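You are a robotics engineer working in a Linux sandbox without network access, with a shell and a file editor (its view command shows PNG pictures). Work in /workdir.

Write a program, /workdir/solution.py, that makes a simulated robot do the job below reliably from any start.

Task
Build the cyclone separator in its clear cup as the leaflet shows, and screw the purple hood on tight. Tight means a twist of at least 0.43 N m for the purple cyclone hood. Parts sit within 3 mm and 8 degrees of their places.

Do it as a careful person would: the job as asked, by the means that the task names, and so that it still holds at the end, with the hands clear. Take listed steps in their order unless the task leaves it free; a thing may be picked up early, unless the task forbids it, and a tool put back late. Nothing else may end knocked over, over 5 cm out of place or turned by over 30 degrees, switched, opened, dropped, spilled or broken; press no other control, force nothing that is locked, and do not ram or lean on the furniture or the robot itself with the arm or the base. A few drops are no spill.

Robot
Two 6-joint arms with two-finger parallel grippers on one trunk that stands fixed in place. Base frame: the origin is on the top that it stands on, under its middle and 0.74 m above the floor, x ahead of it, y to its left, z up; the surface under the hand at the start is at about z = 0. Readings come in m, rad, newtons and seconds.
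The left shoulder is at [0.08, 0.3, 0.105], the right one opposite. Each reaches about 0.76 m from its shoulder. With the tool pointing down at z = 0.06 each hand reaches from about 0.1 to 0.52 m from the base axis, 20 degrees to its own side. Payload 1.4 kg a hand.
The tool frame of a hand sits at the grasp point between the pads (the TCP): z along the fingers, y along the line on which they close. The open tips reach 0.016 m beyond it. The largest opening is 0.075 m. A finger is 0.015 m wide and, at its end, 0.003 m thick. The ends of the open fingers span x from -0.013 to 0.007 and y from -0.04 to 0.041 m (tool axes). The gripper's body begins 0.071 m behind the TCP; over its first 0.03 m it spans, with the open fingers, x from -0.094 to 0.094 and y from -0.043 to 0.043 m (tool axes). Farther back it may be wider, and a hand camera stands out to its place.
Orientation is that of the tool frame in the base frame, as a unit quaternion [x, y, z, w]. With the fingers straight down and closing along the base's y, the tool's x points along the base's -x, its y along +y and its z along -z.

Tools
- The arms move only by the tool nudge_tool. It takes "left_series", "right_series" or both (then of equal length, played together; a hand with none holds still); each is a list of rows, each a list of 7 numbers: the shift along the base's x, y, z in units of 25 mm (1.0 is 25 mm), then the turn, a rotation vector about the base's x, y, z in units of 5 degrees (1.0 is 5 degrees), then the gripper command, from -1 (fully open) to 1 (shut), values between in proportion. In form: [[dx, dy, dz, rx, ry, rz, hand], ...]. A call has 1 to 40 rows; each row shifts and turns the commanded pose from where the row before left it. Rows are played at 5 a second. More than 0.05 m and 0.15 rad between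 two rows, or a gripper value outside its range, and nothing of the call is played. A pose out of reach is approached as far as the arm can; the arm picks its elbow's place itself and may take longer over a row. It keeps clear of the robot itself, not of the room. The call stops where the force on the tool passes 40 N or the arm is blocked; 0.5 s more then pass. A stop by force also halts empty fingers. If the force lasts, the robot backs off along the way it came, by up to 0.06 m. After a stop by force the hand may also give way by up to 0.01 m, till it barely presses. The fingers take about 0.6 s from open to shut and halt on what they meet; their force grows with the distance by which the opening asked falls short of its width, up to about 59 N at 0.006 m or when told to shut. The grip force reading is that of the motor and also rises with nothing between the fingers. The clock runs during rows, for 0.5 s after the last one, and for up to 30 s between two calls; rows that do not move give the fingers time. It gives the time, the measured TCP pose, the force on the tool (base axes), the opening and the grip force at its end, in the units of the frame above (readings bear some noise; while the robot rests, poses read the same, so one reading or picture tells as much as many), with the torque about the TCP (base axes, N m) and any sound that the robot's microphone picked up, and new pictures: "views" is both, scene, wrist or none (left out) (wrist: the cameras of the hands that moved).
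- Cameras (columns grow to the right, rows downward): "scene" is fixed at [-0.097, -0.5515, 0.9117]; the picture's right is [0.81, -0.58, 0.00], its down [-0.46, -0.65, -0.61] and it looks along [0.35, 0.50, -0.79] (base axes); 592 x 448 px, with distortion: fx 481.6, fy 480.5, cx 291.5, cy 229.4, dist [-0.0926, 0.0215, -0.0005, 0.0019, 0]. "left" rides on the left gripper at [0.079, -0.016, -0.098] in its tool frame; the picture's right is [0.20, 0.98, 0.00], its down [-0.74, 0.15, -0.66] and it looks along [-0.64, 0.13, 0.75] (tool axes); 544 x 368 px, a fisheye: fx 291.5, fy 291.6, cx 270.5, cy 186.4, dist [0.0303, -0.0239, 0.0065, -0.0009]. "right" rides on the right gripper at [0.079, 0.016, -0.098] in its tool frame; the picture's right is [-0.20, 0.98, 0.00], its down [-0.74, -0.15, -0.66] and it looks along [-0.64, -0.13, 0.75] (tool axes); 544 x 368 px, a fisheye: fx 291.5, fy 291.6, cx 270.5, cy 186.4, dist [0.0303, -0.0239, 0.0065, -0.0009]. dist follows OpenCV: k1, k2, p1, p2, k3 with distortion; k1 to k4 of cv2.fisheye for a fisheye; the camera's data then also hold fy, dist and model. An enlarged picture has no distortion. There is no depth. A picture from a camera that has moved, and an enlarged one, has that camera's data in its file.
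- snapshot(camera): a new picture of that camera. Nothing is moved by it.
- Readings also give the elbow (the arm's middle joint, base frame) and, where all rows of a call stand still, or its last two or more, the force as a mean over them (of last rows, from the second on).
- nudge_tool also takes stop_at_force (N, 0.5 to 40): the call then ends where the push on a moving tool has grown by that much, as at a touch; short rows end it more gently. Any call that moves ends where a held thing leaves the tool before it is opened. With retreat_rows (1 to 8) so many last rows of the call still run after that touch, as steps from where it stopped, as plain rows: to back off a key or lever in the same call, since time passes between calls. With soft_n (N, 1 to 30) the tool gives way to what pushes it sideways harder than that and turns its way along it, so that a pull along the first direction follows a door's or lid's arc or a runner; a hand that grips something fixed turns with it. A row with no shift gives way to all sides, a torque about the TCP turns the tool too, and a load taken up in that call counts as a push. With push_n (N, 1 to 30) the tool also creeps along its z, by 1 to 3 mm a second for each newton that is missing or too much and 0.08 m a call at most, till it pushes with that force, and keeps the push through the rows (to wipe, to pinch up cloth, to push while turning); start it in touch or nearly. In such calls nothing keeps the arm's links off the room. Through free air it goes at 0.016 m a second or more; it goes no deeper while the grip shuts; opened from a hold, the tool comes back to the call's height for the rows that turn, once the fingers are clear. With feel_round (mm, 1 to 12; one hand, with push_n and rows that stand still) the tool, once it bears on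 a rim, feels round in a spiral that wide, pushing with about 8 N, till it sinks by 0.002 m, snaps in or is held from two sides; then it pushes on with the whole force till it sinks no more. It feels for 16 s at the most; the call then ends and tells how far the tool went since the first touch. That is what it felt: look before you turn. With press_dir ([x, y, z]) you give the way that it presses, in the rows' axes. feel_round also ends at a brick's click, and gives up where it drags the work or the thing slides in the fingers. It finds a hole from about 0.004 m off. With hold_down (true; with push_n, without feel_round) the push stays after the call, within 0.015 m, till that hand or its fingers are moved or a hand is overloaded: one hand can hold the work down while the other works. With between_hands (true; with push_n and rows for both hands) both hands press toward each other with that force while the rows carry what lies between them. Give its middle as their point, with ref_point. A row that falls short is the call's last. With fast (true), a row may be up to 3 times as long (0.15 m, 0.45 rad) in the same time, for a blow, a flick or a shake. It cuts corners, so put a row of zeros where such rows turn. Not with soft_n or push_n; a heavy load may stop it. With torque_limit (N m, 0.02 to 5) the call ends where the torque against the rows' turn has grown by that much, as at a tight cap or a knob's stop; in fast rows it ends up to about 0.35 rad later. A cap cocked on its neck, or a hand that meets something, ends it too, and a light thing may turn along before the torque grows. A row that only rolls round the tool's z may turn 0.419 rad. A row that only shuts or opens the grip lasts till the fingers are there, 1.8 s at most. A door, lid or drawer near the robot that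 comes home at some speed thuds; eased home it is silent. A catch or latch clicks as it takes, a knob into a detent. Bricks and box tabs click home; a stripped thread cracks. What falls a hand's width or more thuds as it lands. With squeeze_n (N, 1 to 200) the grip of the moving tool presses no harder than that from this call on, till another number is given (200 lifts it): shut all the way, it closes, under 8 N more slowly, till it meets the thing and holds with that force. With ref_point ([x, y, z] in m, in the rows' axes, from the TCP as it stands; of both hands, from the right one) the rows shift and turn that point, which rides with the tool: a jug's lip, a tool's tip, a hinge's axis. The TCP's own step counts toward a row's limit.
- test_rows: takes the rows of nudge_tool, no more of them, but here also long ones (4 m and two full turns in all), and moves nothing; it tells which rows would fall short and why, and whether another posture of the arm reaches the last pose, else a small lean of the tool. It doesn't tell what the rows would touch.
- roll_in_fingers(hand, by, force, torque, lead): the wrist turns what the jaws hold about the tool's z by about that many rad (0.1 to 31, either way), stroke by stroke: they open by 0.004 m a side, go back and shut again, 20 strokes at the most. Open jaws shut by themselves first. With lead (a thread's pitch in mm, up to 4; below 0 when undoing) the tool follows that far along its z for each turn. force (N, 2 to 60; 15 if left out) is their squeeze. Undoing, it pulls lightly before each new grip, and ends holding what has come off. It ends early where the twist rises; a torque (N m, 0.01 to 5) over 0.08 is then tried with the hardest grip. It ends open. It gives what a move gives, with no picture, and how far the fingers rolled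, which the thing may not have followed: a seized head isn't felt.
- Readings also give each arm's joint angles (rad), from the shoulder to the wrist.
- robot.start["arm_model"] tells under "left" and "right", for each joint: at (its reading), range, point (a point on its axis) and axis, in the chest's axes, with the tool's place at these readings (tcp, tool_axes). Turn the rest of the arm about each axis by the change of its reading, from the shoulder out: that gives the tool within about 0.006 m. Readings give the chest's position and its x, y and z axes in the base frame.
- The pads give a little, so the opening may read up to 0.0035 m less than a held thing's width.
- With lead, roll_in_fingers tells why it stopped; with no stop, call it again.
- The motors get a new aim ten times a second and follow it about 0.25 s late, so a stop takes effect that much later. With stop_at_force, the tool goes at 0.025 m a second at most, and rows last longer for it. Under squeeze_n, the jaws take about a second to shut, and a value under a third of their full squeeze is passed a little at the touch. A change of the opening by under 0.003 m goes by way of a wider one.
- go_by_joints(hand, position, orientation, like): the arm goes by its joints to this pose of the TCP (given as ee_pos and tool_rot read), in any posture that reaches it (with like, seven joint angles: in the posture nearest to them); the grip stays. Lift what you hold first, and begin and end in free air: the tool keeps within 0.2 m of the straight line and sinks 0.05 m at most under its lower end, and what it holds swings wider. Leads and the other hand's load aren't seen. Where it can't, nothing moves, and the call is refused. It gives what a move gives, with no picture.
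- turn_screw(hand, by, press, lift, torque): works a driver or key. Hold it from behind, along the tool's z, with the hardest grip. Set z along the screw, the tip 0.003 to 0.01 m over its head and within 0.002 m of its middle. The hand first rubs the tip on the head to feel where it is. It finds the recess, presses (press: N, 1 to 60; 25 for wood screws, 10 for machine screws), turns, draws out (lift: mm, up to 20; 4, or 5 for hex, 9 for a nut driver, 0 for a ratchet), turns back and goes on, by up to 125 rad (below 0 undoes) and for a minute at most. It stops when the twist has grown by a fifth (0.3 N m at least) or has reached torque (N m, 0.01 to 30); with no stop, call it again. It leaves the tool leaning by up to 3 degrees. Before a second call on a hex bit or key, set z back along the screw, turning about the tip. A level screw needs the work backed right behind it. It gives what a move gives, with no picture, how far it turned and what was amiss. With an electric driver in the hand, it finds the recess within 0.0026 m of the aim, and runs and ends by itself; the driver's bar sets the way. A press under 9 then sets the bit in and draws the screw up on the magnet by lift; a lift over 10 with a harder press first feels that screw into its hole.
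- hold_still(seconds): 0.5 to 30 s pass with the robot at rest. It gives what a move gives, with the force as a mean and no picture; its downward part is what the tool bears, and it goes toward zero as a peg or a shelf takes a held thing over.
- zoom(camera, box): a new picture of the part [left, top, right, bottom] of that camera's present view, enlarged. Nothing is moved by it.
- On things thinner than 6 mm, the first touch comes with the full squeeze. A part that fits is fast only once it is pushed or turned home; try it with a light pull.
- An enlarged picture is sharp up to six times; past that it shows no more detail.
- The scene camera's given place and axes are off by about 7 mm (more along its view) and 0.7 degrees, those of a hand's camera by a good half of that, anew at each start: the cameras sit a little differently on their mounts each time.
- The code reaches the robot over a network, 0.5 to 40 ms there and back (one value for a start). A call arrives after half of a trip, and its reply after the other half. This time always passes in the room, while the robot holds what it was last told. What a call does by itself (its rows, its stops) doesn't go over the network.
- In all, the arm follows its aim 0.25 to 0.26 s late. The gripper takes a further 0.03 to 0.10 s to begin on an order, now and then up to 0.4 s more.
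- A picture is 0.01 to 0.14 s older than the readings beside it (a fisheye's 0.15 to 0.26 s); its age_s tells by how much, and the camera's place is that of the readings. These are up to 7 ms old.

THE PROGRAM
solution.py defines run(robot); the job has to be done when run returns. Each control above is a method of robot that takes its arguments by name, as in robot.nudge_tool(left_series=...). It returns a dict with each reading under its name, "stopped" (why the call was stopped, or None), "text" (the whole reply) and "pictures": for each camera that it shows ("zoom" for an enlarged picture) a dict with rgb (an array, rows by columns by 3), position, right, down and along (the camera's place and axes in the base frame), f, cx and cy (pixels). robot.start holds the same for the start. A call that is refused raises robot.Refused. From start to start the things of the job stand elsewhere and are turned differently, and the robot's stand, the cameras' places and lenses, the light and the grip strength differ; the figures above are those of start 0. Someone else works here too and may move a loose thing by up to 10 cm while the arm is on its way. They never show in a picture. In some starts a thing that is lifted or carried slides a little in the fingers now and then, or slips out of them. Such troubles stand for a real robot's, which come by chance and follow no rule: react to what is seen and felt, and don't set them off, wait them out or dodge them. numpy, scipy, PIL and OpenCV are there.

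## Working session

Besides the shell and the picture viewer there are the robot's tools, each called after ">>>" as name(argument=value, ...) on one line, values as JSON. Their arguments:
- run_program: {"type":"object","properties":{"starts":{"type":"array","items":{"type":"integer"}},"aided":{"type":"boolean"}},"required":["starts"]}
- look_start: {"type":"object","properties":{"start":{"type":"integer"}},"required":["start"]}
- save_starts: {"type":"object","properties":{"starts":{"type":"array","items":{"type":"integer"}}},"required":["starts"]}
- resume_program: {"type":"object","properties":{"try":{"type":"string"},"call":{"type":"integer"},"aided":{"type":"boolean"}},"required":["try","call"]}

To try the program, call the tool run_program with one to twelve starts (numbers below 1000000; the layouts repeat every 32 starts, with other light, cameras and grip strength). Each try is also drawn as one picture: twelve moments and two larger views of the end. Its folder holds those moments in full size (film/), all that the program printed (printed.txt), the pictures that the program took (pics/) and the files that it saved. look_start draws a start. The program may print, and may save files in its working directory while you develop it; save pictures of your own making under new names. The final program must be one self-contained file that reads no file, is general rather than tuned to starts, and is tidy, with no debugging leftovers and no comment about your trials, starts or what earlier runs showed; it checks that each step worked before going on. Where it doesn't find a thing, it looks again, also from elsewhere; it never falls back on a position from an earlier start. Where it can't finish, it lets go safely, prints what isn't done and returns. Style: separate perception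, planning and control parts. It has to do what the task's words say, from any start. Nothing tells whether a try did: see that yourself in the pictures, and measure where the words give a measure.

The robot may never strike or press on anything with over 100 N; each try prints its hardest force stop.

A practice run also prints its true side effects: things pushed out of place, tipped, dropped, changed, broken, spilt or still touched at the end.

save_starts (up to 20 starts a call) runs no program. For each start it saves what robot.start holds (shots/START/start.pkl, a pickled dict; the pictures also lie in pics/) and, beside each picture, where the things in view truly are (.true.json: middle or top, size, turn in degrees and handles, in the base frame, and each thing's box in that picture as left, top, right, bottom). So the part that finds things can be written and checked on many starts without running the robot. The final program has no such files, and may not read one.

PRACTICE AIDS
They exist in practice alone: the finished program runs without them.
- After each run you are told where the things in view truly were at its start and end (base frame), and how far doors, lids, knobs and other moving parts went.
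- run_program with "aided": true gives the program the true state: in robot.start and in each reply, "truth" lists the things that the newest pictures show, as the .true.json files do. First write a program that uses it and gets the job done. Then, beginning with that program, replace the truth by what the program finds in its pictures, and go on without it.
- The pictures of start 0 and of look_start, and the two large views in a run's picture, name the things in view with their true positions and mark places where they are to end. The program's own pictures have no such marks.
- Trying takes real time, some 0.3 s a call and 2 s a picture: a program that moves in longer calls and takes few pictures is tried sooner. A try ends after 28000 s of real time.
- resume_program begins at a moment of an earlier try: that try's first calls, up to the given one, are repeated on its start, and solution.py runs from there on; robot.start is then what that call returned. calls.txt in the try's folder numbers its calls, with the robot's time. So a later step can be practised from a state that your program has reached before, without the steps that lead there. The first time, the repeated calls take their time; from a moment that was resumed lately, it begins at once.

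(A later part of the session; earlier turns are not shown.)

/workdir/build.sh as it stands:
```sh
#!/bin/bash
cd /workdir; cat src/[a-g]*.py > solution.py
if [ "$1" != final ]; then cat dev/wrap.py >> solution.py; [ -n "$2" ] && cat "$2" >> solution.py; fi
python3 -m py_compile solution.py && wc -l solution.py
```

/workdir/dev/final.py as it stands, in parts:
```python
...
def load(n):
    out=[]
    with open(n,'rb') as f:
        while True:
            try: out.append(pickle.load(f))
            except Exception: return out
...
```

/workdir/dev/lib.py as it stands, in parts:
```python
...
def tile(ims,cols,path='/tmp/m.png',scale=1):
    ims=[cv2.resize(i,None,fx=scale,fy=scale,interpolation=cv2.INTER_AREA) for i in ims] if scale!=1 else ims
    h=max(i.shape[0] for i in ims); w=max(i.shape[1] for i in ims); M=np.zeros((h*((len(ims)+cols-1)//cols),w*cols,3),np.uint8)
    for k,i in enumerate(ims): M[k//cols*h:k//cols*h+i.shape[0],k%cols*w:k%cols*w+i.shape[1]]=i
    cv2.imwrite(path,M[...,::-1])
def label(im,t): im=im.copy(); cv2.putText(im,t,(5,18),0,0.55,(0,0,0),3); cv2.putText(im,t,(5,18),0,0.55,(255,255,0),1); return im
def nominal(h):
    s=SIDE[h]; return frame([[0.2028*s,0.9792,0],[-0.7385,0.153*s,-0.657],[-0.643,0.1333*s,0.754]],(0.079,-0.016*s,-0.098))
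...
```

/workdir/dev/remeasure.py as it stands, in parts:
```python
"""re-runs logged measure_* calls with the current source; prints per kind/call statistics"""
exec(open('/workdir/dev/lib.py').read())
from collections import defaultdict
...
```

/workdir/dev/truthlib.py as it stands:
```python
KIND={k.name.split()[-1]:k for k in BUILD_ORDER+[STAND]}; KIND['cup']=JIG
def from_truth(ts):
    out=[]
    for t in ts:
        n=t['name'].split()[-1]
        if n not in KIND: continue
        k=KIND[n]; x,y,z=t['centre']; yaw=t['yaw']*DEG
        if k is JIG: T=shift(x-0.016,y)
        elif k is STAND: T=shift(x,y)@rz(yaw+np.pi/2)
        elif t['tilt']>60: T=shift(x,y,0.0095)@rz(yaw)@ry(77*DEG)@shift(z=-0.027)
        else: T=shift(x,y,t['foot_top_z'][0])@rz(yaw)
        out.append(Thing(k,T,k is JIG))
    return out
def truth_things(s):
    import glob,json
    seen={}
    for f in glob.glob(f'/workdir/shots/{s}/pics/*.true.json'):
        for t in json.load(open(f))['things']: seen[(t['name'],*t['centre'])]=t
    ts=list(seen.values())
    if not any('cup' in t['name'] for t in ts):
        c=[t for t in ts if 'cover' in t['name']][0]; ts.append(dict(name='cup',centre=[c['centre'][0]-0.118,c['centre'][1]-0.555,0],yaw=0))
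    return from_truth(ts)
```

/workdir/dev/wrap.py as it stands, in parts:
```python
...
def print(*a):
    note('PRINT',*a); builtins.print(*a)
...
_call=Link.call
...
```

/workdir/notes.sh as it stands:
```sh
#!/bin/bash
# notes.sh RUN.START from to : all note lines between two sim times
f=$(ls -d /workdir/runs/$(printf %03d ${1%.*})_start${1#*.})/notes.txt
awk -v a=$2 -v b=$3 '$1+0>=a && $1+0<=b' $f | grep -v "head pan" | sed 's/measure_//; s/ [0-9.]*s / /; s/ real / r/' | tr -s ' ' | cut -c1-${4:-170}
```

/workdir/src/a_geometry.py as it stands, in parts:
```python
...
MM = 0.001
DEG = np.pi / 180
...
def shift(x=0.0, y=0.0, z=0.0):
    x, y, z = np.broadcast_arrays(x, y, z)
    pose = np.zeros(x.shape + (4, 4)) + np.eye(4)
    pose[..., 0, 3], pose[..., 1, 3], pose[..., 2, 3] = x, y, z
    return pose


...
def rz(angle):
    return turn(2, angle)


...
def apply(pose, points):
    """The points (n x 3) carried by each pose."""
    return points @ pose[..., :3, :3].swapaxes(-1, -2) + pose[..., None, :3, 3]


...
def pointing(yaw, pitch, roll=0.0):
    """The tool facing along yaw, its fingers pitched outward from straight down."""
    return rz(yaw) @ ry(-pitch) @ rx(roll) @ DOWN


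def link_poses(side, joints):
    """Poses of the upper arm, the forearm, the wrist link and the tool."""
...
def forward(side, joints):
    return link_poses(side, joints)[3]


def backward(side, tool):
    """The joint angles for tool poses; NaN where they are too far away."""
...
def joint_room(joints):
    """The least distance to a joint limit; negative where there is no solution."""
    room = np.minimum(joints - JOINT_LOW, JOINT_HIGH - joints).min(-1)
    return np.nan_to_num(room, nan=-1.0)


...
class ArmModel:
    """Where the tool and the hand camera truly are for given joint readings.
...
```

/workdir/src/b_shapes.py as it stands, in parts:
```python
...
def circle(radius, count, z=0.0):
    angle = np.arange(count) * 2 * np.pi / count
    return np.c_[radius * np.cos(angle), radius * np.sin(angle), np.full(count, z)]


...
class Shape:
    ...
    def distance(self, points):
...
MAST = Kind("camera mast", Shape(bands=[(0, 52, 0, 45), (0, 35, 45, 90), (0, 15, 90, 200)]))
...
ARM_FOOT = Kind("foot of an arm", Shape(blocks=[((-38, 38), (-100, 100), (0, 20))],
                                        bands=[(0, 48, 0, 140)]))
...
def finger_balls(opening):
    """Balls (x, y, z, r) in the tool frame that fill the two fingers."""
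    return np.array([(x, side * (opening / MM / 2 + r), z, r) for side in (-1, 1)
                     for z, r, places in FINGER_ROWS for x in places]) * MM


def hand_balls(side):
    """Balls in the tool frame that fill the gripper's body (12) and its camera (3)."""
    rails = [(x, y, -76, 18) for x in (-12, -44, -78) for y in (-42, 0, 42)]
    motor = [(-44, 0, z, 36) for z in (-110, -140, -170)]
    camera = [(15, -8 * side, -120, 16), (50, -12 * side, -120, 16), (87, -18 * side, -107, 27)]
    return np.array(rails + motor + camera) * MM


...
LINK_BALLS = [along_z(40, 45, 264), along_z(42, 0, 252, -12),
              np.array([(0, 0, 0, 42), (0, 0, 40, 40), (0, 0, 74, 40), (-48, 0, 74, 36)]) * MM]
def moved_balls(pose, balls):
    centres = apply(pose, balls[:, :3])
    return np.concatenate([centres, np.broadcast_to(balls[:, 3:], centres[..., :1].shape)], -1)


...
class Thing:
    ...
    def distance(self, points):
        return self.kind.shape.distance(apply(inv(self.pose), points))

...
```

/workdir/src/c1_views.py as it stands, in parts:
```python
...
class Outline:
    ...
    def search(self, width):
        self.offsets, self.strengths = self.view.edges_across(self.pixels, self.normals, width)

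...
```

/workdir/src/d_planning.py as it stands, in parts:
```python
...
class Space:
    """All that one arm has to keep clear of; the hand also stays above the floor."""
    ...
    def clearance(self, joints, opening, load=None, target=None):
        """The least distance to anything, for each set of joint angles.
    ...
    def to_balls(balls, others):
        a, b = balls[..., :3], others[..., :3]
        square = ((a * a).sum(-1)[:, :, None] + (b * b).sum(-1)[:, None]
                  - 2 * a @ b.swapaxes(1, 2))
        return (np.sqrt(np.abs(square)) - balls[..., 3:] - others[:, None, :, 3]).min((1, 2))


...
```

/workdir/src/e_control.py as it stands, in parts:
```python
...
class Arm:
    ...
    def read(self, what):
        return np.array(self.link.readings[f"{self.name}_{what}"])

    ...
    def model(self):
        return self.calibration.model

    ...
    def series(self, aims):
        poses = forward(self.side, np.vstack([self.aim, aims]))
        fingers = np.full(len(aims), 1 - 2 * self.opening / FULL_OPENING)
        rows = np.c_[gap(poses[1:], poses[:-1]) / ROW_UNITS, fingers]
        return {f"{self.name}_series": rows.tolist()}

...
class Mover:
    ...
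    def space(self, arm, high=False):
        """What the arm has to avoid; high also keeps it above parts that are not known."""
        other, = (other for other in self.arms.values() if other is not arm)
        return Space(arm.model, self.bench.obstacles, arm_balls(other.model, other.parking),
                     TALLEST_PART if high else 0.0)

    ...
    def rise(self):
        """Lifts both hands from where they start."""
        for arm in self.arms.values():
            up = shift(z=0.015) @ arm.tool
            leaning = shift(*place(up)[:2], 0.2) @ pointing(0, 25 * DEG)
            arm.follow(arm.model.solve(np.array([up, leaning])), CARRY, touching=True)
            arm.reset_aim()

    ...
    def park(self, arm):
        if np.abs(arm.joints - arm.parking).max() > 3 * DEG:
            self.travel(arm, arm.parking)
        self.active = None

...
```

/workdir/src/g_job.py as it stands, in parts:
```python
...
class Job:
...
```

```bash
cd /workdir; for d in runs/027_start*; do echo "## $d"; grep -E "DROP|PRINT|STOPOVER|final False" $d/notes.txt | grep -v "dropped on purpose" | sed 's/^ *[0-9.]* //; s/PRINT [a-z ]* \(tube\|cone\|skirt\|shroud\|deck\|disc\|cartridge\|hood\) / ! \1 /; s/== choose_move.*real [0-9]* //; s/final False.*/STOP/; s/DROP //' | uniq -c | sed 's/^ *1 //; s/^ *//' | cut -c1-150 | grep -v "not found"; done
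```

```text
## runs/027_start64
tube f0.68 from [40 5 117] -> tube [209 37 26] tilt 90;
3  ! tube neither hand can get at it
! skirt neither hand can get at it
! shroud neither hand can get at it
cone f0.42 from [-102 -20 107] -> deck [163 376 10] tilt 0; cone [-121 -14 10] tilt 77;
cone f0.16 from [-57 149 60] -> deck [163 376 10] tilt 0; cone [-64 163 27] tilt 0;
cone f0.32 from [-108 -113 88] -> deck [163 376 10] tilt 0; cone [-135 -128 27] tilt 0;
cone f0.34 from [-115 -105 129] -> deck [163 376 10] tilt 0; cone [-131 -116 27] tilt 0;
cone f0.50 from [-46 -52 127] -> deck [163 376 10] tilt 0; cone [-35 -101 10] tilt 77;
cone f0.83 from [30 15 138] -> deck [163 376 10] tilt 0; cone [24 19 41] tilt 0;
disc f0.72 from [9 -7 153] -> deck [163 376 10] tilt 0; cone [24 19 41] tilt 0; disc [112 -108 20] tilt 151;
cartridge f0.66 from [56 -116 129] -> deck [163 376 10] tilt 0; cone [24 19 41] tilt 0; disc [106 -103 20] tilt 151; cartridge [113 -294 26] tilt 90;
hood f0.65 from [136 -105 209] -> tube [197 125 26] tilt 90; deck [163 376 10] tilt 0; cone [24 19 41] tilt 0; disc [179 -85 20] tilt 151; hood [152 4
## runs/027_start65
tube f0.81 from [-7 5 101] -> tube [4 -19 54] tilt 123;
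! skirt neither hand can get at it
! shroud neither hand can get at it
cone f0.56 from [-89 -52 131] -> tube [4 -19 54] tilt 123; deck [221 322 10] tilt 0; cone [-123 -41 10] tilt 77;
cone f0.28 from [-115 -111 132] -> tube [4 -19 54] tilt 123; deck [221 322 10] tilt 0; cone [-118 -119 27] tilt 0;
cone f0.10 from [-67 -287 73] -> tube [4 -19 54] tilt 123; deck [221 322 10] tilt 0; cone [-69 -288 27] tilt 0;
cone f0.51 from [-3 -162 144] -> tube [4 -19 54] tilt 123; deck [221 322 10] tilt 0; cone [-7 -183 67] tilt 0;
cone f0.05 from [91 -108 71] -> tube [4 -19 54] tilt 123; deck [221 322 10] tilt 0; cone [90 -114 27] tilt 0; cone [-7 -183 67] tilt 0;
cone f0.75 from [9 -39 131] -> tube [4 -19 54] tilt 123; deck [221 322 10] tilt 0; cone [70 -121 10] tilt 77; cone [-7 -183 67] tilt 0;
disc f0.96 from [-2 2 136] -> tube [-10 -22 52] tilt 87; deck [221 322 10] tilt 0; cone [70 -121 10] tilt 77; cone [-7 -183 67] tilt 0; disc [12 33 63
cartridge f0.48 from [96 -147 118] -> tube [-10 -22 52] tilt 87; deck [221 322 10] tilt 0; cone [70 -121 10] tilt 77; cone [-7 -183 67] tilt 0; disc [
hood f0.79 from [58 -33 178] -> tube [-10 -22 52] tilt 87; deck [221 322 10] tilt 0; cone [204 -41 10] tilt 77; cone [-7 -183 67] tilt 0; disc [8 35 6
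## runs/027_start67
tube f0.59 from [6 68 128] -> tube [52 153 34] tilt 180;
3  ! tube it is no longer where it was seen
! skirt neither hand can get at it
! shroud neither hand can get at it
cone f0.55 from [22 37 187] -> deck [157 331 10] tilt 0; cone [-33 1 24] tilt 77;
cone f0.48 from [3 104 111] -> deck [157 331 10] tilt 0; cone [-33 1 24] tilt 77; cone [15 103 10] tilt 77;
cone f0.75 from [-20 -14 137] -> deck [157 331 10] tilt 0; cone [6 28 33] tilt 105; cone [-33 1 24] tilt 77;
cone f0.22 from [147 -39 97] -> deck [157 331 10] tilt 0; cone [6 28 33] tilt 105; cone [-33 1 24] tilt 77; cone [132 -51 10] tilt 77;
cone f0.27 from [107 -204 74] -> deck [157 331 10] tilt 0; cone [6 28 33] tilt 105; cone [-33 1 24] tilt 77; cone [109 -244 27] tilt 0;
cone f0.72 from [29 -54 131] -> deck [157 331 10] tilt 0; cone [6 28 33] tilt 105; cone [-33 1 24] tilt 77; cone [56 -96 10] tilt 77;
disc f0.38 from [101 -113 142] -> deck [157 331 10] tilt 0; cone [6 28 33] tilt 105; cone [-33 1 24] tilt 77; disc [111 -138 18] tilt 0;
cartridge f0.09 from [-111 -345 49] -> deck [157 331 10] tilt 0; cone [6 28 33] tilt 105; cone [-33 1 24] tilt 77; cartridge [-131 -349 15] tilt 0;
hood f0.34 from [192 -215 109] -> deck [157 331 10] tilt 0; cone [6 28 33] tilt 105; cone [-33 1 24] tilt 77; hood [194 -247 53] tilt 0;
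## runs/027_start72
tube f0.52 from [80 110 118] ->
! skirt neither hand can get at it
! shroud neither hand can get at it
cone f0.48 from [-5 89 119] -> deck [230 354 10] tilt 0; cone [-5 93 27] tilt 0;
cone f0.42 from [-114 -57 109] -> deck [230 354 10] tilt 0; cone [-138 -70 27] tilt 0;
cone f0.22 from [-136 -65 75] -> deck [230 354 10] tilt 0; cone [-139 -66 27] tilt 0;
cone f0.06 from [-137 -63 75] -> deck [230 354 10] tilt 0; cone [-139 -64 27] tilt 0;
cone f0.22 from [-137 -62 75] -> deck [230 354 10] tilt 0; cone [-138 -64 27] tilt 0;
cone f0.16 from [-138 -66 72] -> deck [230 354 10] tilt 0; cone [-139 -64 27] tilt 0;
disc f0.58 from [60 -74 128] -> deck [230 354 10] tilt 0; disc [84 -99 31] tilt 24;
! cartridge it is no longer where it was seen
hood f1.00 from [-0 0 198] -> deck [230 354 10] tilt 0; disc [84 -99 31] tilt 24; hood [-21 -7 129] tilt 22;
## runs/027_start73
tube f0.48 from [90 -10 125] -> tube [187 -53 34] tilt 180;
3  ! tube it is no longer where it was seen
! skirt neither hand can get at it
! shroud neither hand can get at it
cone f0.68 from [47 12 136] -> deck [128 355 10] tilt 0; cone [71 -6 98] tilt 0;
cone f0.70 from [55 -31 131] -> deck [128 355 10] tilt 0; cone [108 -54 17] tilt 102; cone [71 -6 98] tilt 0;
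cone f0.06 from [-123 62 76] -> deck [128 355 10] tilt 0; cone [-124 61 27] tilt 0; cone [71 -6 98] tilt 0;
cone f0.41 from [-85 72 126] -> deck [128 355 10] tilt 0; cone [-111 46 10] tilt 77; cone [71 -6 98] tilt 0;
cone f0.29 from [-114 29 101] -> deck [128 355 10] tilt 0; cone [-143 41 11] tilt 77; cone [71 -6 98] tilt 0;
! cone the right arm cannot get there
disc f0.07 from [129 -130 57] -> deck [128 355 10] tilt 0; cone [71 -6 98] tilt 0; disc [130 -135 18] tilt 0;
! cartridge the right arm was stopped: stopped in row 13 (right hand): the arm was blocked (arm near the robot's body); the commanded pose is now the 
hood f0.91 from [-3 3 180] -> deck [128 355 10] tilt 0; hood [-25 -2 121] tilt 106; cone [139 80 10] tilt 77;
## runs/027_start75
tube f0.92 from [5 -3 105] -> tube [0 0 48] tilt 0;
! skirt neither hand can get at it
! shroud neither hand can get at it
cone f0.73 from [22 0 137] -> tube [-1 1 48] tilt 0; deck [166 343 10] tilt 0; cone [30 -19 41] tilt 1;
cone f0.11 from [-160 7 71] -> tube [-1 1 48] tilt 0; deck [166 343 10] tilt 0; cone [-165 6 27] tilt 0; cone [30 -19 41] tilt 1;
cone f0.72 from [-42 -12 133] -> tube [0 1 48] tilt 0; deck [166 343 10] tilt 0; cone [-36 -21 41] tilt 0; cone [30 -19 41] tilt 2;
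cone f0.99 from [-5 -36 137] -> tube [0 1 48] tilt 0; deck [166 343 10] tilt 0; cone [-37 4 24] tilt 77; cone [-11 -39 24] tilt 77; cone [30 -19 41] t
cone f0.38 from [103 -205 76] -> tube [0 1 48] tilt 0; deck [166 343 10] tilt 0; cone [-37 4 24] tilt 77; cone [106 -236 27] tilt 0; cone [-11 -39 24]
cone f0.78 from [7 -39 138] -> tube [0 1 48] tilt 0; deck [166 343 10] tilt 0; cone [-37 4 24] tilt 77; cone [21 -92 15] tilt 97; cone [-11 -39 24] ti
disc f0.81 from [10 0 139] -> tube [0 1 48] tilt 0; deck [166 343 10] tilt 0; cone [-37 4 24] tilt 77; cone [21 -92 15] tilt 97; cone [-11 -39 24] til
cartridge f0.29 from [-95 -118 107] -> tube [0 1 48] tilt 0; deck [166 343 10] tilt 0; cone [-37 4 24] tilt 77; cone [21 -92 15] tilt 97; cone [-11 -3
hood f0.53 from [134 -108 143] -> tube [0 1 48] tilt 0; deck [166 343 10] tilt 0; cone [-37 4 24] tilt 77; cone [-11 -39 24] tilt 77; cone [121 -59 11
## runs/027_start76
tube f0.30 from [140 98 141] -> tube [195 53 26] tilt 90;
3  ! tube neither hand can get at it
! skirt neither hand can get at it
! shroud neither hand can get at it
! cone the left arm fell short
cone f0.54 from [-54 -77 166] -> deck [225 360 10] tilt 0; cone [-107 -54 10] tilt 77;
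4  ! cone neither hand can get at it
! disc neither hand can get at it
! cartridge neither hand can get at it
! hood neither hand can get at it
## runs/027_start78
tube f0.09 from [-101 39 64] -> tube [-153 28 26] tilt 90; cone [-218 67 10] tilt 77;
3  ! tube neither hand can get at it
! skirt neither hand can get at it
! shroud neither hand can get at it
cone f0.61 from [41 -88 113] -> deck [263 375 10] tilt 0; cone [58 -116 27] tilt 0;
cone f0.54 from [-68 -57 112] -> deck [263 375 10] tilt 0; cone [-88 -78 27] tilt 0;
cone f0.55 from [23 -50 140] -> deck [263 375 10] tilt 0; cone [37 -63 36] tilt 0;
cone f0.49 from [-66 -43 125] -> deck [263 375 10] tilt 0; cone [37 -63 36] tilt 0; cone [-93 -35 10] tilt 77;
cone f0.33 from [96 -5 149] -> deck [263 375 10] tilt 0; cone [37 -63 36] tilt 0; cone [186 71 10] tilt 77;
cone f0.65 from [3 -79 143] -> deck [263 375 10] tilt 0; cone [37 -63 36] tilt 0; cone [21 -95 10] tilt 77;
disc f0.12 from [154 -142 67] -> deck [263 375 10] tilt 0; cone [37 -63 36] tilt 0; cone [21 -95 10] tilt 77; disc [149 -143 18] tilt 0;
! cartridge it is no longer where it was seen
hood f0.15 from [226 -334 80] -> deck [263 375 10] tilt 0; cone [37 -63 36] tilt 0; cone [21 -95 10] tilt 77; hood [220 -330 53] tilt 0;
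```

```bash
cd /workdir; n=$(grep -n "arm was blocked" runs/027_start73/notes.txt | head -1 | cut -d: -f1); sed -n "$((n-4)),$((n+4))p" runs/027_start73/notes.txt | cut -c1-260; echo; n=$(grep -n "fell short" runs/027_start76/notes.txt | head -1 | cut -d: -f1); sed -n "$((n-5)),$((n+3))p" runs/027_start76/notes.txt | cut -c1-220; grep -E "calibrate|survey|choose_move" runs/027_start76/notes.txt | cut -c1-250; n=$(grep -n "cannot get there" runs/027_start73/notes.txt | head -1 | cut -d: -f1); sed -n "$((n-5)),$((n))p" runs/027_start73/notes.txt | cut -c1-260
```

```text
 327.4 #267 has_left v169 0.0s yellow cyclone cone LEFT
 327.4 #268 find v169 0.8s yellow cyclone cone 0 of 1
 327.4 #271 find v170 0.2s blue vortex disc 1 of 1 [377 -216 18]
 327.4 == choose_move 0s real 597 SMALL PLEATED CARTRIDGE right cost 0.7 pitch 20 final True[110 -38 151 50 100 36][49 -8 105 63 89 6]
 332.2   >> ['stops so far: 1', "stopped in row 13 (right hand): the arm was blocked (arm near the robot's body); the commanded pose is now the measured one"]
 332.2    r v0.20 at [28 -160 79] err [10.7 13.4 8.9 0.2 0.2 -4.6] F [0 0 -2] Mz -0.02 w 74.6
 332.2 PRINT small pleated cartridge the right arm was stopped: stopped in row 13 (right hand): the arm was blocked (arm near the robot's body); the commanded pose is now the measured one
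 332.9   >> ['stops so far: 1']
 334.0   >> ['stops so far: 1']

 124.6 == choose_move 0s real 242 YELLOW CYCLONE CONE left cost 5.8 pitch 45 final True[76 61 36 40 79 -9][60 39 60 38 79 -10]
 128.7    l v0.20 at [173 -302 97] err [-1.4 -2.0 8.6 -1.0 -0.6 0.3] F [-0 -1 2] Mz -0.01 w 46.1
 128.7 #145 measure_loose v87 0.2s cone sup 0.72 n 327 moved [1.5 1.3 -0.4 0.1 0.1 -0.0] err[1.5 1.3 0.0] tilt 0.1/0 true[189 -332 27]
 131.1    l v0.06 at [177 -330 57] err [1.3 0.9 1.0 -0.2 -0.0 -0.2] F [-0 4 -1] Mz 0.00 w 46.1
 136.4    l v0.06 at [176 -329 69] err [0.8 1.0 -6.8 1.0 0.3 0.1] F [-1 -1 1] Mz -0.01 w 22.8
 136.4 PRINT yellow cyclone cone the left arm fell short
 141.0    l v0.06 at [177 -298 90] err [1.4 -1.1 -2.6 0.1 -0.0 0.3] F [1 -3 1] Mz 0.00 w 33.8
 141.0 #159 find v94 0.3s yellow cyclone cone 1 of 1 [174 -337 28]
 141.0 == choose_move 1s real 271 YELLOW CYCLONE CONE left cost 6.0 pitch 45 final True[76 59 40 38 79 -9][60 39 60 38 79 -10]
  36.9 == calibrate 48s real 77 [0.2 0.1 0.0 -2.4 0.1 -0.9 -20.8 -6.8 2.2 0.4 -0.6 -0.0 -3.6 -0.2 5.0 0.6 0.0 0.0] resid 0.3 1.7 0.7 2.1 1.1 1.7
  59.2 == calibrate 40s real 118 [-0.4 0.2 -0.6 -2.2 -1.6 -4.5 -24.8 -10.0 -1.2 -0.3 -0.2 -0.0 2.6 -1.4 -1.3 0.2 -0.2 -0.0] resid 0.8 1.0 1.1 0.9 0.7
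  59.2 == survey 119s real 123 base [-12.7 -7.6 0.0] true offset [-14.1 -8.9 0.0 0.0 0.0 -0.1]
  59.2 == choose_move 0s real 133 GREY DUST TUBE left cost 5.1 pitch 50 final True[52 54 50 29 106 16][67 36 79 16 95 6]
 124.6 == choose_move 0s real 242 YELLOW CYCLONE CONE left cost 5.8 pitch 45 final True[76 61 36 40 79 -9][60 39 60 38 79 -10]
 141.0 == choose_move 1s real 271 YELLOW CYCLONE CONE left cost 6.0 pitch 45 final True[76 59 40 38 79 -9][60 39 60 38 79 -10]
 292.1 #239 find v152 1.5s yellow cyclone cone 1 of 1 [103 -39 10]
 292.1 == choose_move 1s real 541 YELLOW CYCLONE CONE right cost 1.0 pitch 15 final True[-76 -38 144 63 101 45][43 -9 112 62 88 1]
 302.4    r v0.20 at [97 -406 101] err [0.7 -0.7 0.2 -0.5 -0.1 0.2] F [1 -0 0] Mz 0.00 w 45.9
 302.4 #240 measure_loose v154 0.2s cone sup 0.68 n 369 moved [0.6 -4.1 2.3 -0.7 -0.2 -0.0] err[-0.3 -5.4 2.4] tilt 0.6/0 true[86 -421 27]
 302.4   test_rows: right hand would fall short: row 3, 4 (row 3: the arm would meet the robot's body; short by 0.007 m and 0.0 rad; no clear posture reaches the last pose from here)
 302.4 PRINT yellow cyclone cone the right arm cannot get there
```

```bash
cd /workdir; ./notes.sh 27.76 36.95 59.1 130; for d in runs/02[5-7]_start*; do echo -n "$(basename $d | cut -c3,9-) "; grep -c "measure_camera" $d/notes.txt | tr '\n' ' '; grep "measure_camera" $d/notes.txt | awk '{s=$9; r=$7; if (s<0.5) printf "%s:%s ", r, s}'; echo; done
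```

```text
 43.8 l v0.20 at [218 473 288] err [-0.1 -0.9 0.5 0.5 -0.0 0.0] F [0 -1 1] Mz 0.02 w 74.8
 49.1 r v0.20 at [177 -194 159] err [-2.0 -1.3 1.8 0.3 -0.3 0.0] F [0 -0 -0] Mz -0.01 w 75.4
 49.1 #15 camera v24 reach 9.0 sup 0.73 n 474 [-19.2 -13.7 -0.7 1.1 -2.2 4.4]
 49.1 #16 camera v25 reach 0.5 sup 0.74 n 742 [0.3 -0.1 0.0 -0.1 0.2 -0.0]
 51.6 r v0.20 at [188 -158 182] err [0.4 -1.0 -2.8 -0.7 0.5 0.1] F [-2 0 -0] Mz 0.03 w 75.4
 51.6 #17 camera v26 reach 2.2 sup 0.73 n 438 [-1.1 -0.6 -1.5 -0.1 -0.8 -0.0]
 51.6 #18 camera v27 reach 0.5 sup 0.76 n 690 [0.9 0.2 0.0 -0.0 0.3 -0.1]
 54.2 r v0.20 at [117 -164 203] err [-0.3 -0.2 0.7 0.5 0.2 -0.1] F [1 -2 -1] Mz 0.04 w 75.4
 54.2 #19 camera v28 reach 2.0 sup 0.73 n 402 [-1.8 -0.7 -0.4 -0.3 -0.0 0.1]
 54.2 #20 camera v29 reach 0.5 sup 0.74 n 768 [0.1 0.8 0.2 -0.1 0.2 -0.1]
 56.8 r v0.20 at [181 -191 178] err [-0.3 -0.5 0.6 -0.2 -0.2 -0.4] F [-0 2 1] Mz -0.06 w 75.4
 56.8 #21 camera v30 reach 2.0 sup 0.72 n 507 [0.4 0.1 -0.8 0.0 -0.2 -0.2]
 56.8 #22 camera v31 reach 0.5 sup 0.75 n 756 [0.5 -0.2 -0.1 -0.1 0.1 -0.0]
5t33 25 
5t34 25 
5t35 25 
5t36 25 
6t34 25 
6t37 25 
6t38 25 
6t39 25 
6t42 21 
6t45 17 
7t64 25 
7t65 25 
7t67 25 
7t72 25 
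7t73 25 
7t75 25 
7t76 23 
7t78 25 
```

```bash
cd /workdir; cat > /tmp/extra.py <<'EOF'
import re
def run(robot):
    job=Job(robot); job.mover.rise(); rng=np.random.default_rng(0); out=[]
    for arm in job.arms.values(): job.mover.park(arm)
    arm=job.arms['right']; t0=time.time()
    sp=job.mover.space(arm)
    while len(out)<700 and time.time()-t0<500:
        if rng.random()<0.6: a=rng.uniform(-110,110)*DEG; p=arm.model.foot+np.r_[np.cos(a),np.sin(a),0]*rng.uniform(0.05,0.22)
        else: a=rng.uniform(-130,100)*DEG; p=np.r_[np.cos(a),np.sin(a),0]*rng.uniform(0.03,0.17)
        p[2]=rng.uniform(0.01,0.16); az=np.arctan2(*(p-arm.model.foot)[1::-1])
        T=shift(*p)@pointing(az+rng.uniform(-110,110)*DEG,rng.uniform(-35,55)*DEG); q=backward(arm.side,T)
        if joint_room(q)<0.03: continue
        az=np.clip(az,-100*DEG,50*DEG); up=backward(arm.side,shift(*arm.model.foot)@rz(az)@shift(0.28,0,0.2)@pointing(0,25*DEG))
        Q=np.vstack([np.linspace(arm.aim,up,5)[1:],up+(q-up)*np.linspace(0.3,1,36)[:,None]])
        if sp.clearance(Q,0.05).min()>0.045: continue
        opening=rng.choice([0.0,0.075]); arm.opening=opening
        text=_call(arm.link,'test_rows',**arm.series(Q))['text']; out.append((Q,opening,text[:400]))
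    pickle.dump(out,open('body.pkl','wb')); builtins.print(len(out))
EOF
./build.sh dev /tmp/extra.py
```

```text
2391 solution.py
```

>>> run_program(starts=[32], aided=true)

```text
start 32: the program ran to its end; ended at 20 s after 708 calls; force stops 0; side effects: none; picture: runs/028_start32/film.png
truly, at the start (base frame, m): grey dust tube middle [0.443, 0.103, 0.034], turned 120.0 degrees; orange dust skirt middle [0.258, 0.349, 0.014], turned 76.0 degrees; mesh shroud middle [0.442, 0.268, 0.025], turned 62.0 degrees; white cone deck middle [0.455, 0.441, 0.01], turned 142.0 degrees; yellow cyclone cone middle [0.076, -0.092, 0.027], turned 170.0 degrees; yellow cyclone cone middle [0.217, 0.243, 0.027], turned 12.0 degrees; yellow cyclone cone middle [0.13, 0.036, 0.027], turned -100.0 degrees; yellow cyclone cone middle [0.346, -0.145, 0.027], turned 173.0 degrees; yellow cyclone cone middle [0.172, -0.335, 0.027], turned -73.0 degrees; yellow cyclone cone middle [0.445, 0.02, 0.027], turned 63.0 degrees; blue vortex disc middle [0.427, -0.1, 0.018], turned -90.0 degrees; small pleated cartridge middle [0.301, -0.335, 0.015], turned 140.0 degrees; purple cyclone hood middle [0.489, -0.269, 0.053], turned -121.0 degrees; cone stand middle [0.282, -0.13, 0.02], turned -90.0 degrees; clear cyclone cup middle [0.308, 0.065, 0.049], turned -90.0 degrees; cyclone leaflet middle [0.636, 0.065, 0.133], turned -90.0 degrees
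truly, at the end (base frame, m): grey dust tube middle [0.443, 0.103, 0.034], turned 120.0 degrees; orange dust skirt middle [0.258, 0.349, 0.014], turned 76.0 degrees; mesh shroud middle [0.442, 0.268, 0.025], turned 62.0 degrees; white cone deck middle [0.455, 0.441, 0.01], turned 142.0 degrees; yellow cyclone cone middle [0.076, -0.092, 0.027], turned 170.0 degrees; yellow cyclone cone middle [0.217, 0.243, 0.027], turned 12.0 degrees; yellow cyclone cone middle [0.13, 0.036, 0.027], turned -100.0 degrees; yellow cyclone cone middle [0.346, -0.145, 0.027], turned 173.0 degrees; yellow cyclone cone middle [0.172, -0.335, 0.027], turned -73.0 degrees; yellow cyclone cone middle [0.445, 0.02, 0.027], turned 63.0 degrees; blue vortex disc middle [0.427, -0.1, 0.018], turned -90.0 degrees; small pleated cartridge middle [0.301, -0.335, 0.015], turned 140.0 degrees; purple cyclone hood middle [0.489, -0.269, 0.053], turned -121.0 degrees; bearing block middle [0.247, 0.588, 0.022], turned -90.0 degrees; red comb middle [0.302, 0.62, 0.024], turned -90.0 degrees; comb board middle [0.272, 0.62, 0.011], turned -90.0 degrees
700
```

```bash
cd /workdir; cat > /tmp/body.py <<'EOF'
exec(open('/workdir/dev/lib.py').read())
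import re
D=pickle.load(open('/workdir/runs/028_start32/body.pkl','rb')); M=ArmModel(-1.0,nominal('right'))
from collections import Counter
print(Counter(re.sub(r'[-\d.]+','N',re.search(r'\(row \d+: ([^;]*)',t).group(1)) if 'fall short' in t else 'ok' for _,_,t in D))
good=[];bad=[]
for Q,o,t in D:
    if 'fall short' not in t: good+=[(q,o) for q in Q[4:]]; continue
    k=int(re.search(r'\(row (\d+):',t).group(1))-1
    good+=[(q,o) for q in Q[4:k]]
    if 'body' in t or 'itself' in t: bad.append((Q[k],o,t))
mast=Thing(MAST,np.eye(4)); foot=Thing(ARM_FOOT,shift(*M.foot))
def feats(q,o):
    L=link_poses(-1.0,q); T=L[3]; f=moved_balls(T,finger_balls(o)); h=moved_balls(T,hand_balls(-1.0)); w=moved_balls(L[2],LINK_BALLS[2]); fo=moved_balls(L[1],LINK_BALLS[1])
    d=lambda th,b:(th.distance(b[:,:3])-b[:,3]).min()
    up=moved_balls(L[0],LINK_BALLS[0])
    return [d(th,b) for th in (mast,foot) for b in (f,h[:12],h[12:],w)]+[Space.to_balls(b[None],up[None])[0] for b in (f,h[:12],h[12:])]
F=np.array([feats(q,o) for q,o,_ in bad])*1000; G=np.array([feats(q,o) for q,o in good[::3]])*1000
names='mast:fing body cam wrist foot:fing body cam wrist upper:fing body cam'.split()
print(len(F),len(G))
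am=F.argmin(1)
for i,n in enumerate(names):
    v=F[am==i,i]
    print(i,n,len(v),np.percentile(v,[0,10,50,90,100]).round() if len(v) else '', 'good min',G[:,i].min().round())
pickle.dump((good,bad,F,G),open('/tmp/body.pkl','wb'))
EOF
python3 /tmp/body.py
```

```text
Counter({"the arm would meet the robot's body": 351, 'ok': 336, 'the arm would meet the other arm': 13})
351 7138
0 mast:fing 75 [-24. -19.  -5.   9.  64.] good min -22.0
1 body 72 [-31. -21.  -8.  16.  33.] good min -23.0
2 cam 37 [-38. -32. -18.  -7.  11.] good min -37.0
3 wrist 7 [-30. -25. -19.  -9.  -1.] good min -28.0
4 foot:fing 36 [ 1.  4. 13. 34. 43.] good min -6.0
5 body 28 [10. 15. 19. 40. 50.] good min 8.0
6 cam 29 [-21. -18.  -5.  12.  17.] good min -19.0
7 wrist 0  good min 27.0
8 upper:fing 0  good min 12.0
9 body 3 [15. 18. 29. 30. 30.] good min 18.0
10 cam 64 [-24. -21. -13.  10.  40.] good min -22.0
```

```bash
cd /workdir; cat > /tmp/body2.py <<'EOF'
exec(open('/workdir/dev/lib.py').read())
good,bad,F,G=pickle.load(open('/tmp/body.pkl','rb'))
Qg=np.array([q for q,o in good]); Qb=np.array([q for q,o,t in bad])
pts={'tcp':(0,0,0),'rails':(-44,0,-76),'motor':(-44,0,-150),'cam':(79,16,-98)}
ims=[]
for n,p in pts.items():
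    g=apply(forward(-1.0,Qg),np.array([p])*MM)[:,0]; b=apply(forward(-1.0,Qb),np.array([p])*MM)[:,0]
    im=np.full((560,330,3),255,np.uint8); f=lambda P:(int(110+P[0]*750),int(130-P[1]*750))
    for P in g: cv2.circle(im,f(P),1,(0,int(100+P[2]*500),0),-1)
    for P in b: cv2.circle(im,f(P),2,(255,0,int(min(255,P[2]*1200))),-1)
    for c,r in (((0,0),.052),((.06,-.3),.048)): cv2.circle(im,f(c),int(r*750),(0,0,0),1)
    ims.append(label(im,n))
tile(ims,4)
EOF
python3 /tmp/body2.py
```

```text
(no output)
```

View /tmp/m.png

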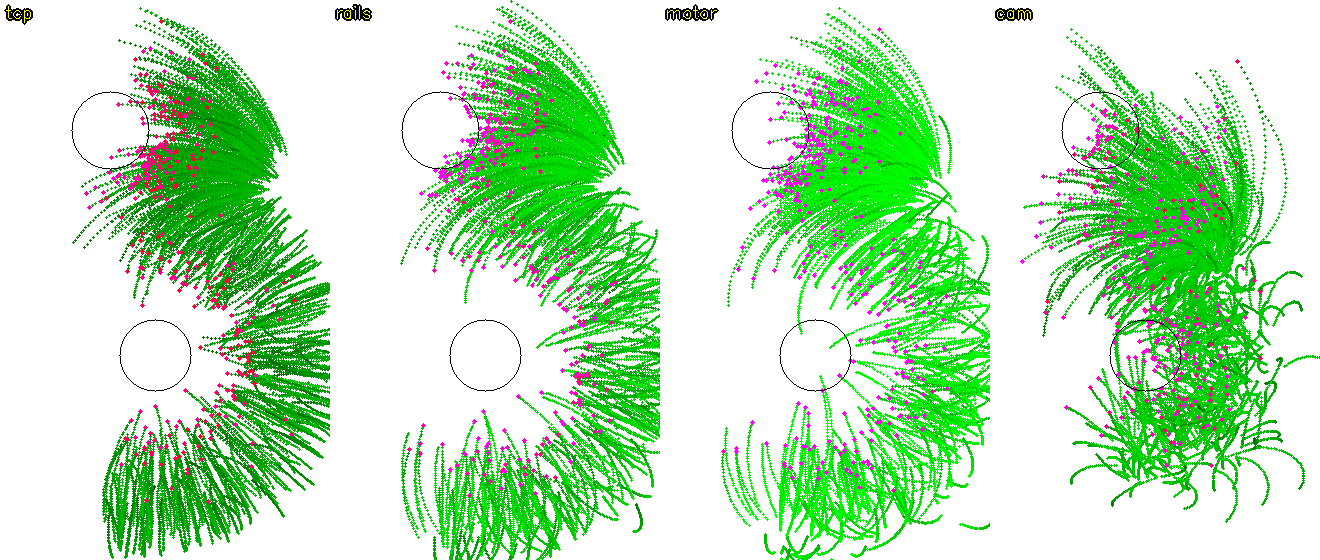

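```bash
cd /workdir; wc -l src/*; cat build.sh
```

```text
   222 src/a_geometry.py
   306 src/b_shapes.py
   326 src/c1_views.py
   246 src/c2_finding.py
   361 src/d_planning.py
   220 src/e_control.py
   324 src/f_scouting.py
   246 src/g_job.py
  2251 total
#!/bin/bash
cd /workdir; cat src/[a-g]*.py > solution.py
if [ "$1" != final ]; then cat dev/wrap.py >> solution.py; [ -n "$2" ] && cat "$2" >> solution.py; fi
python3 -m py_compile solution.py && wc -l solution.py
```

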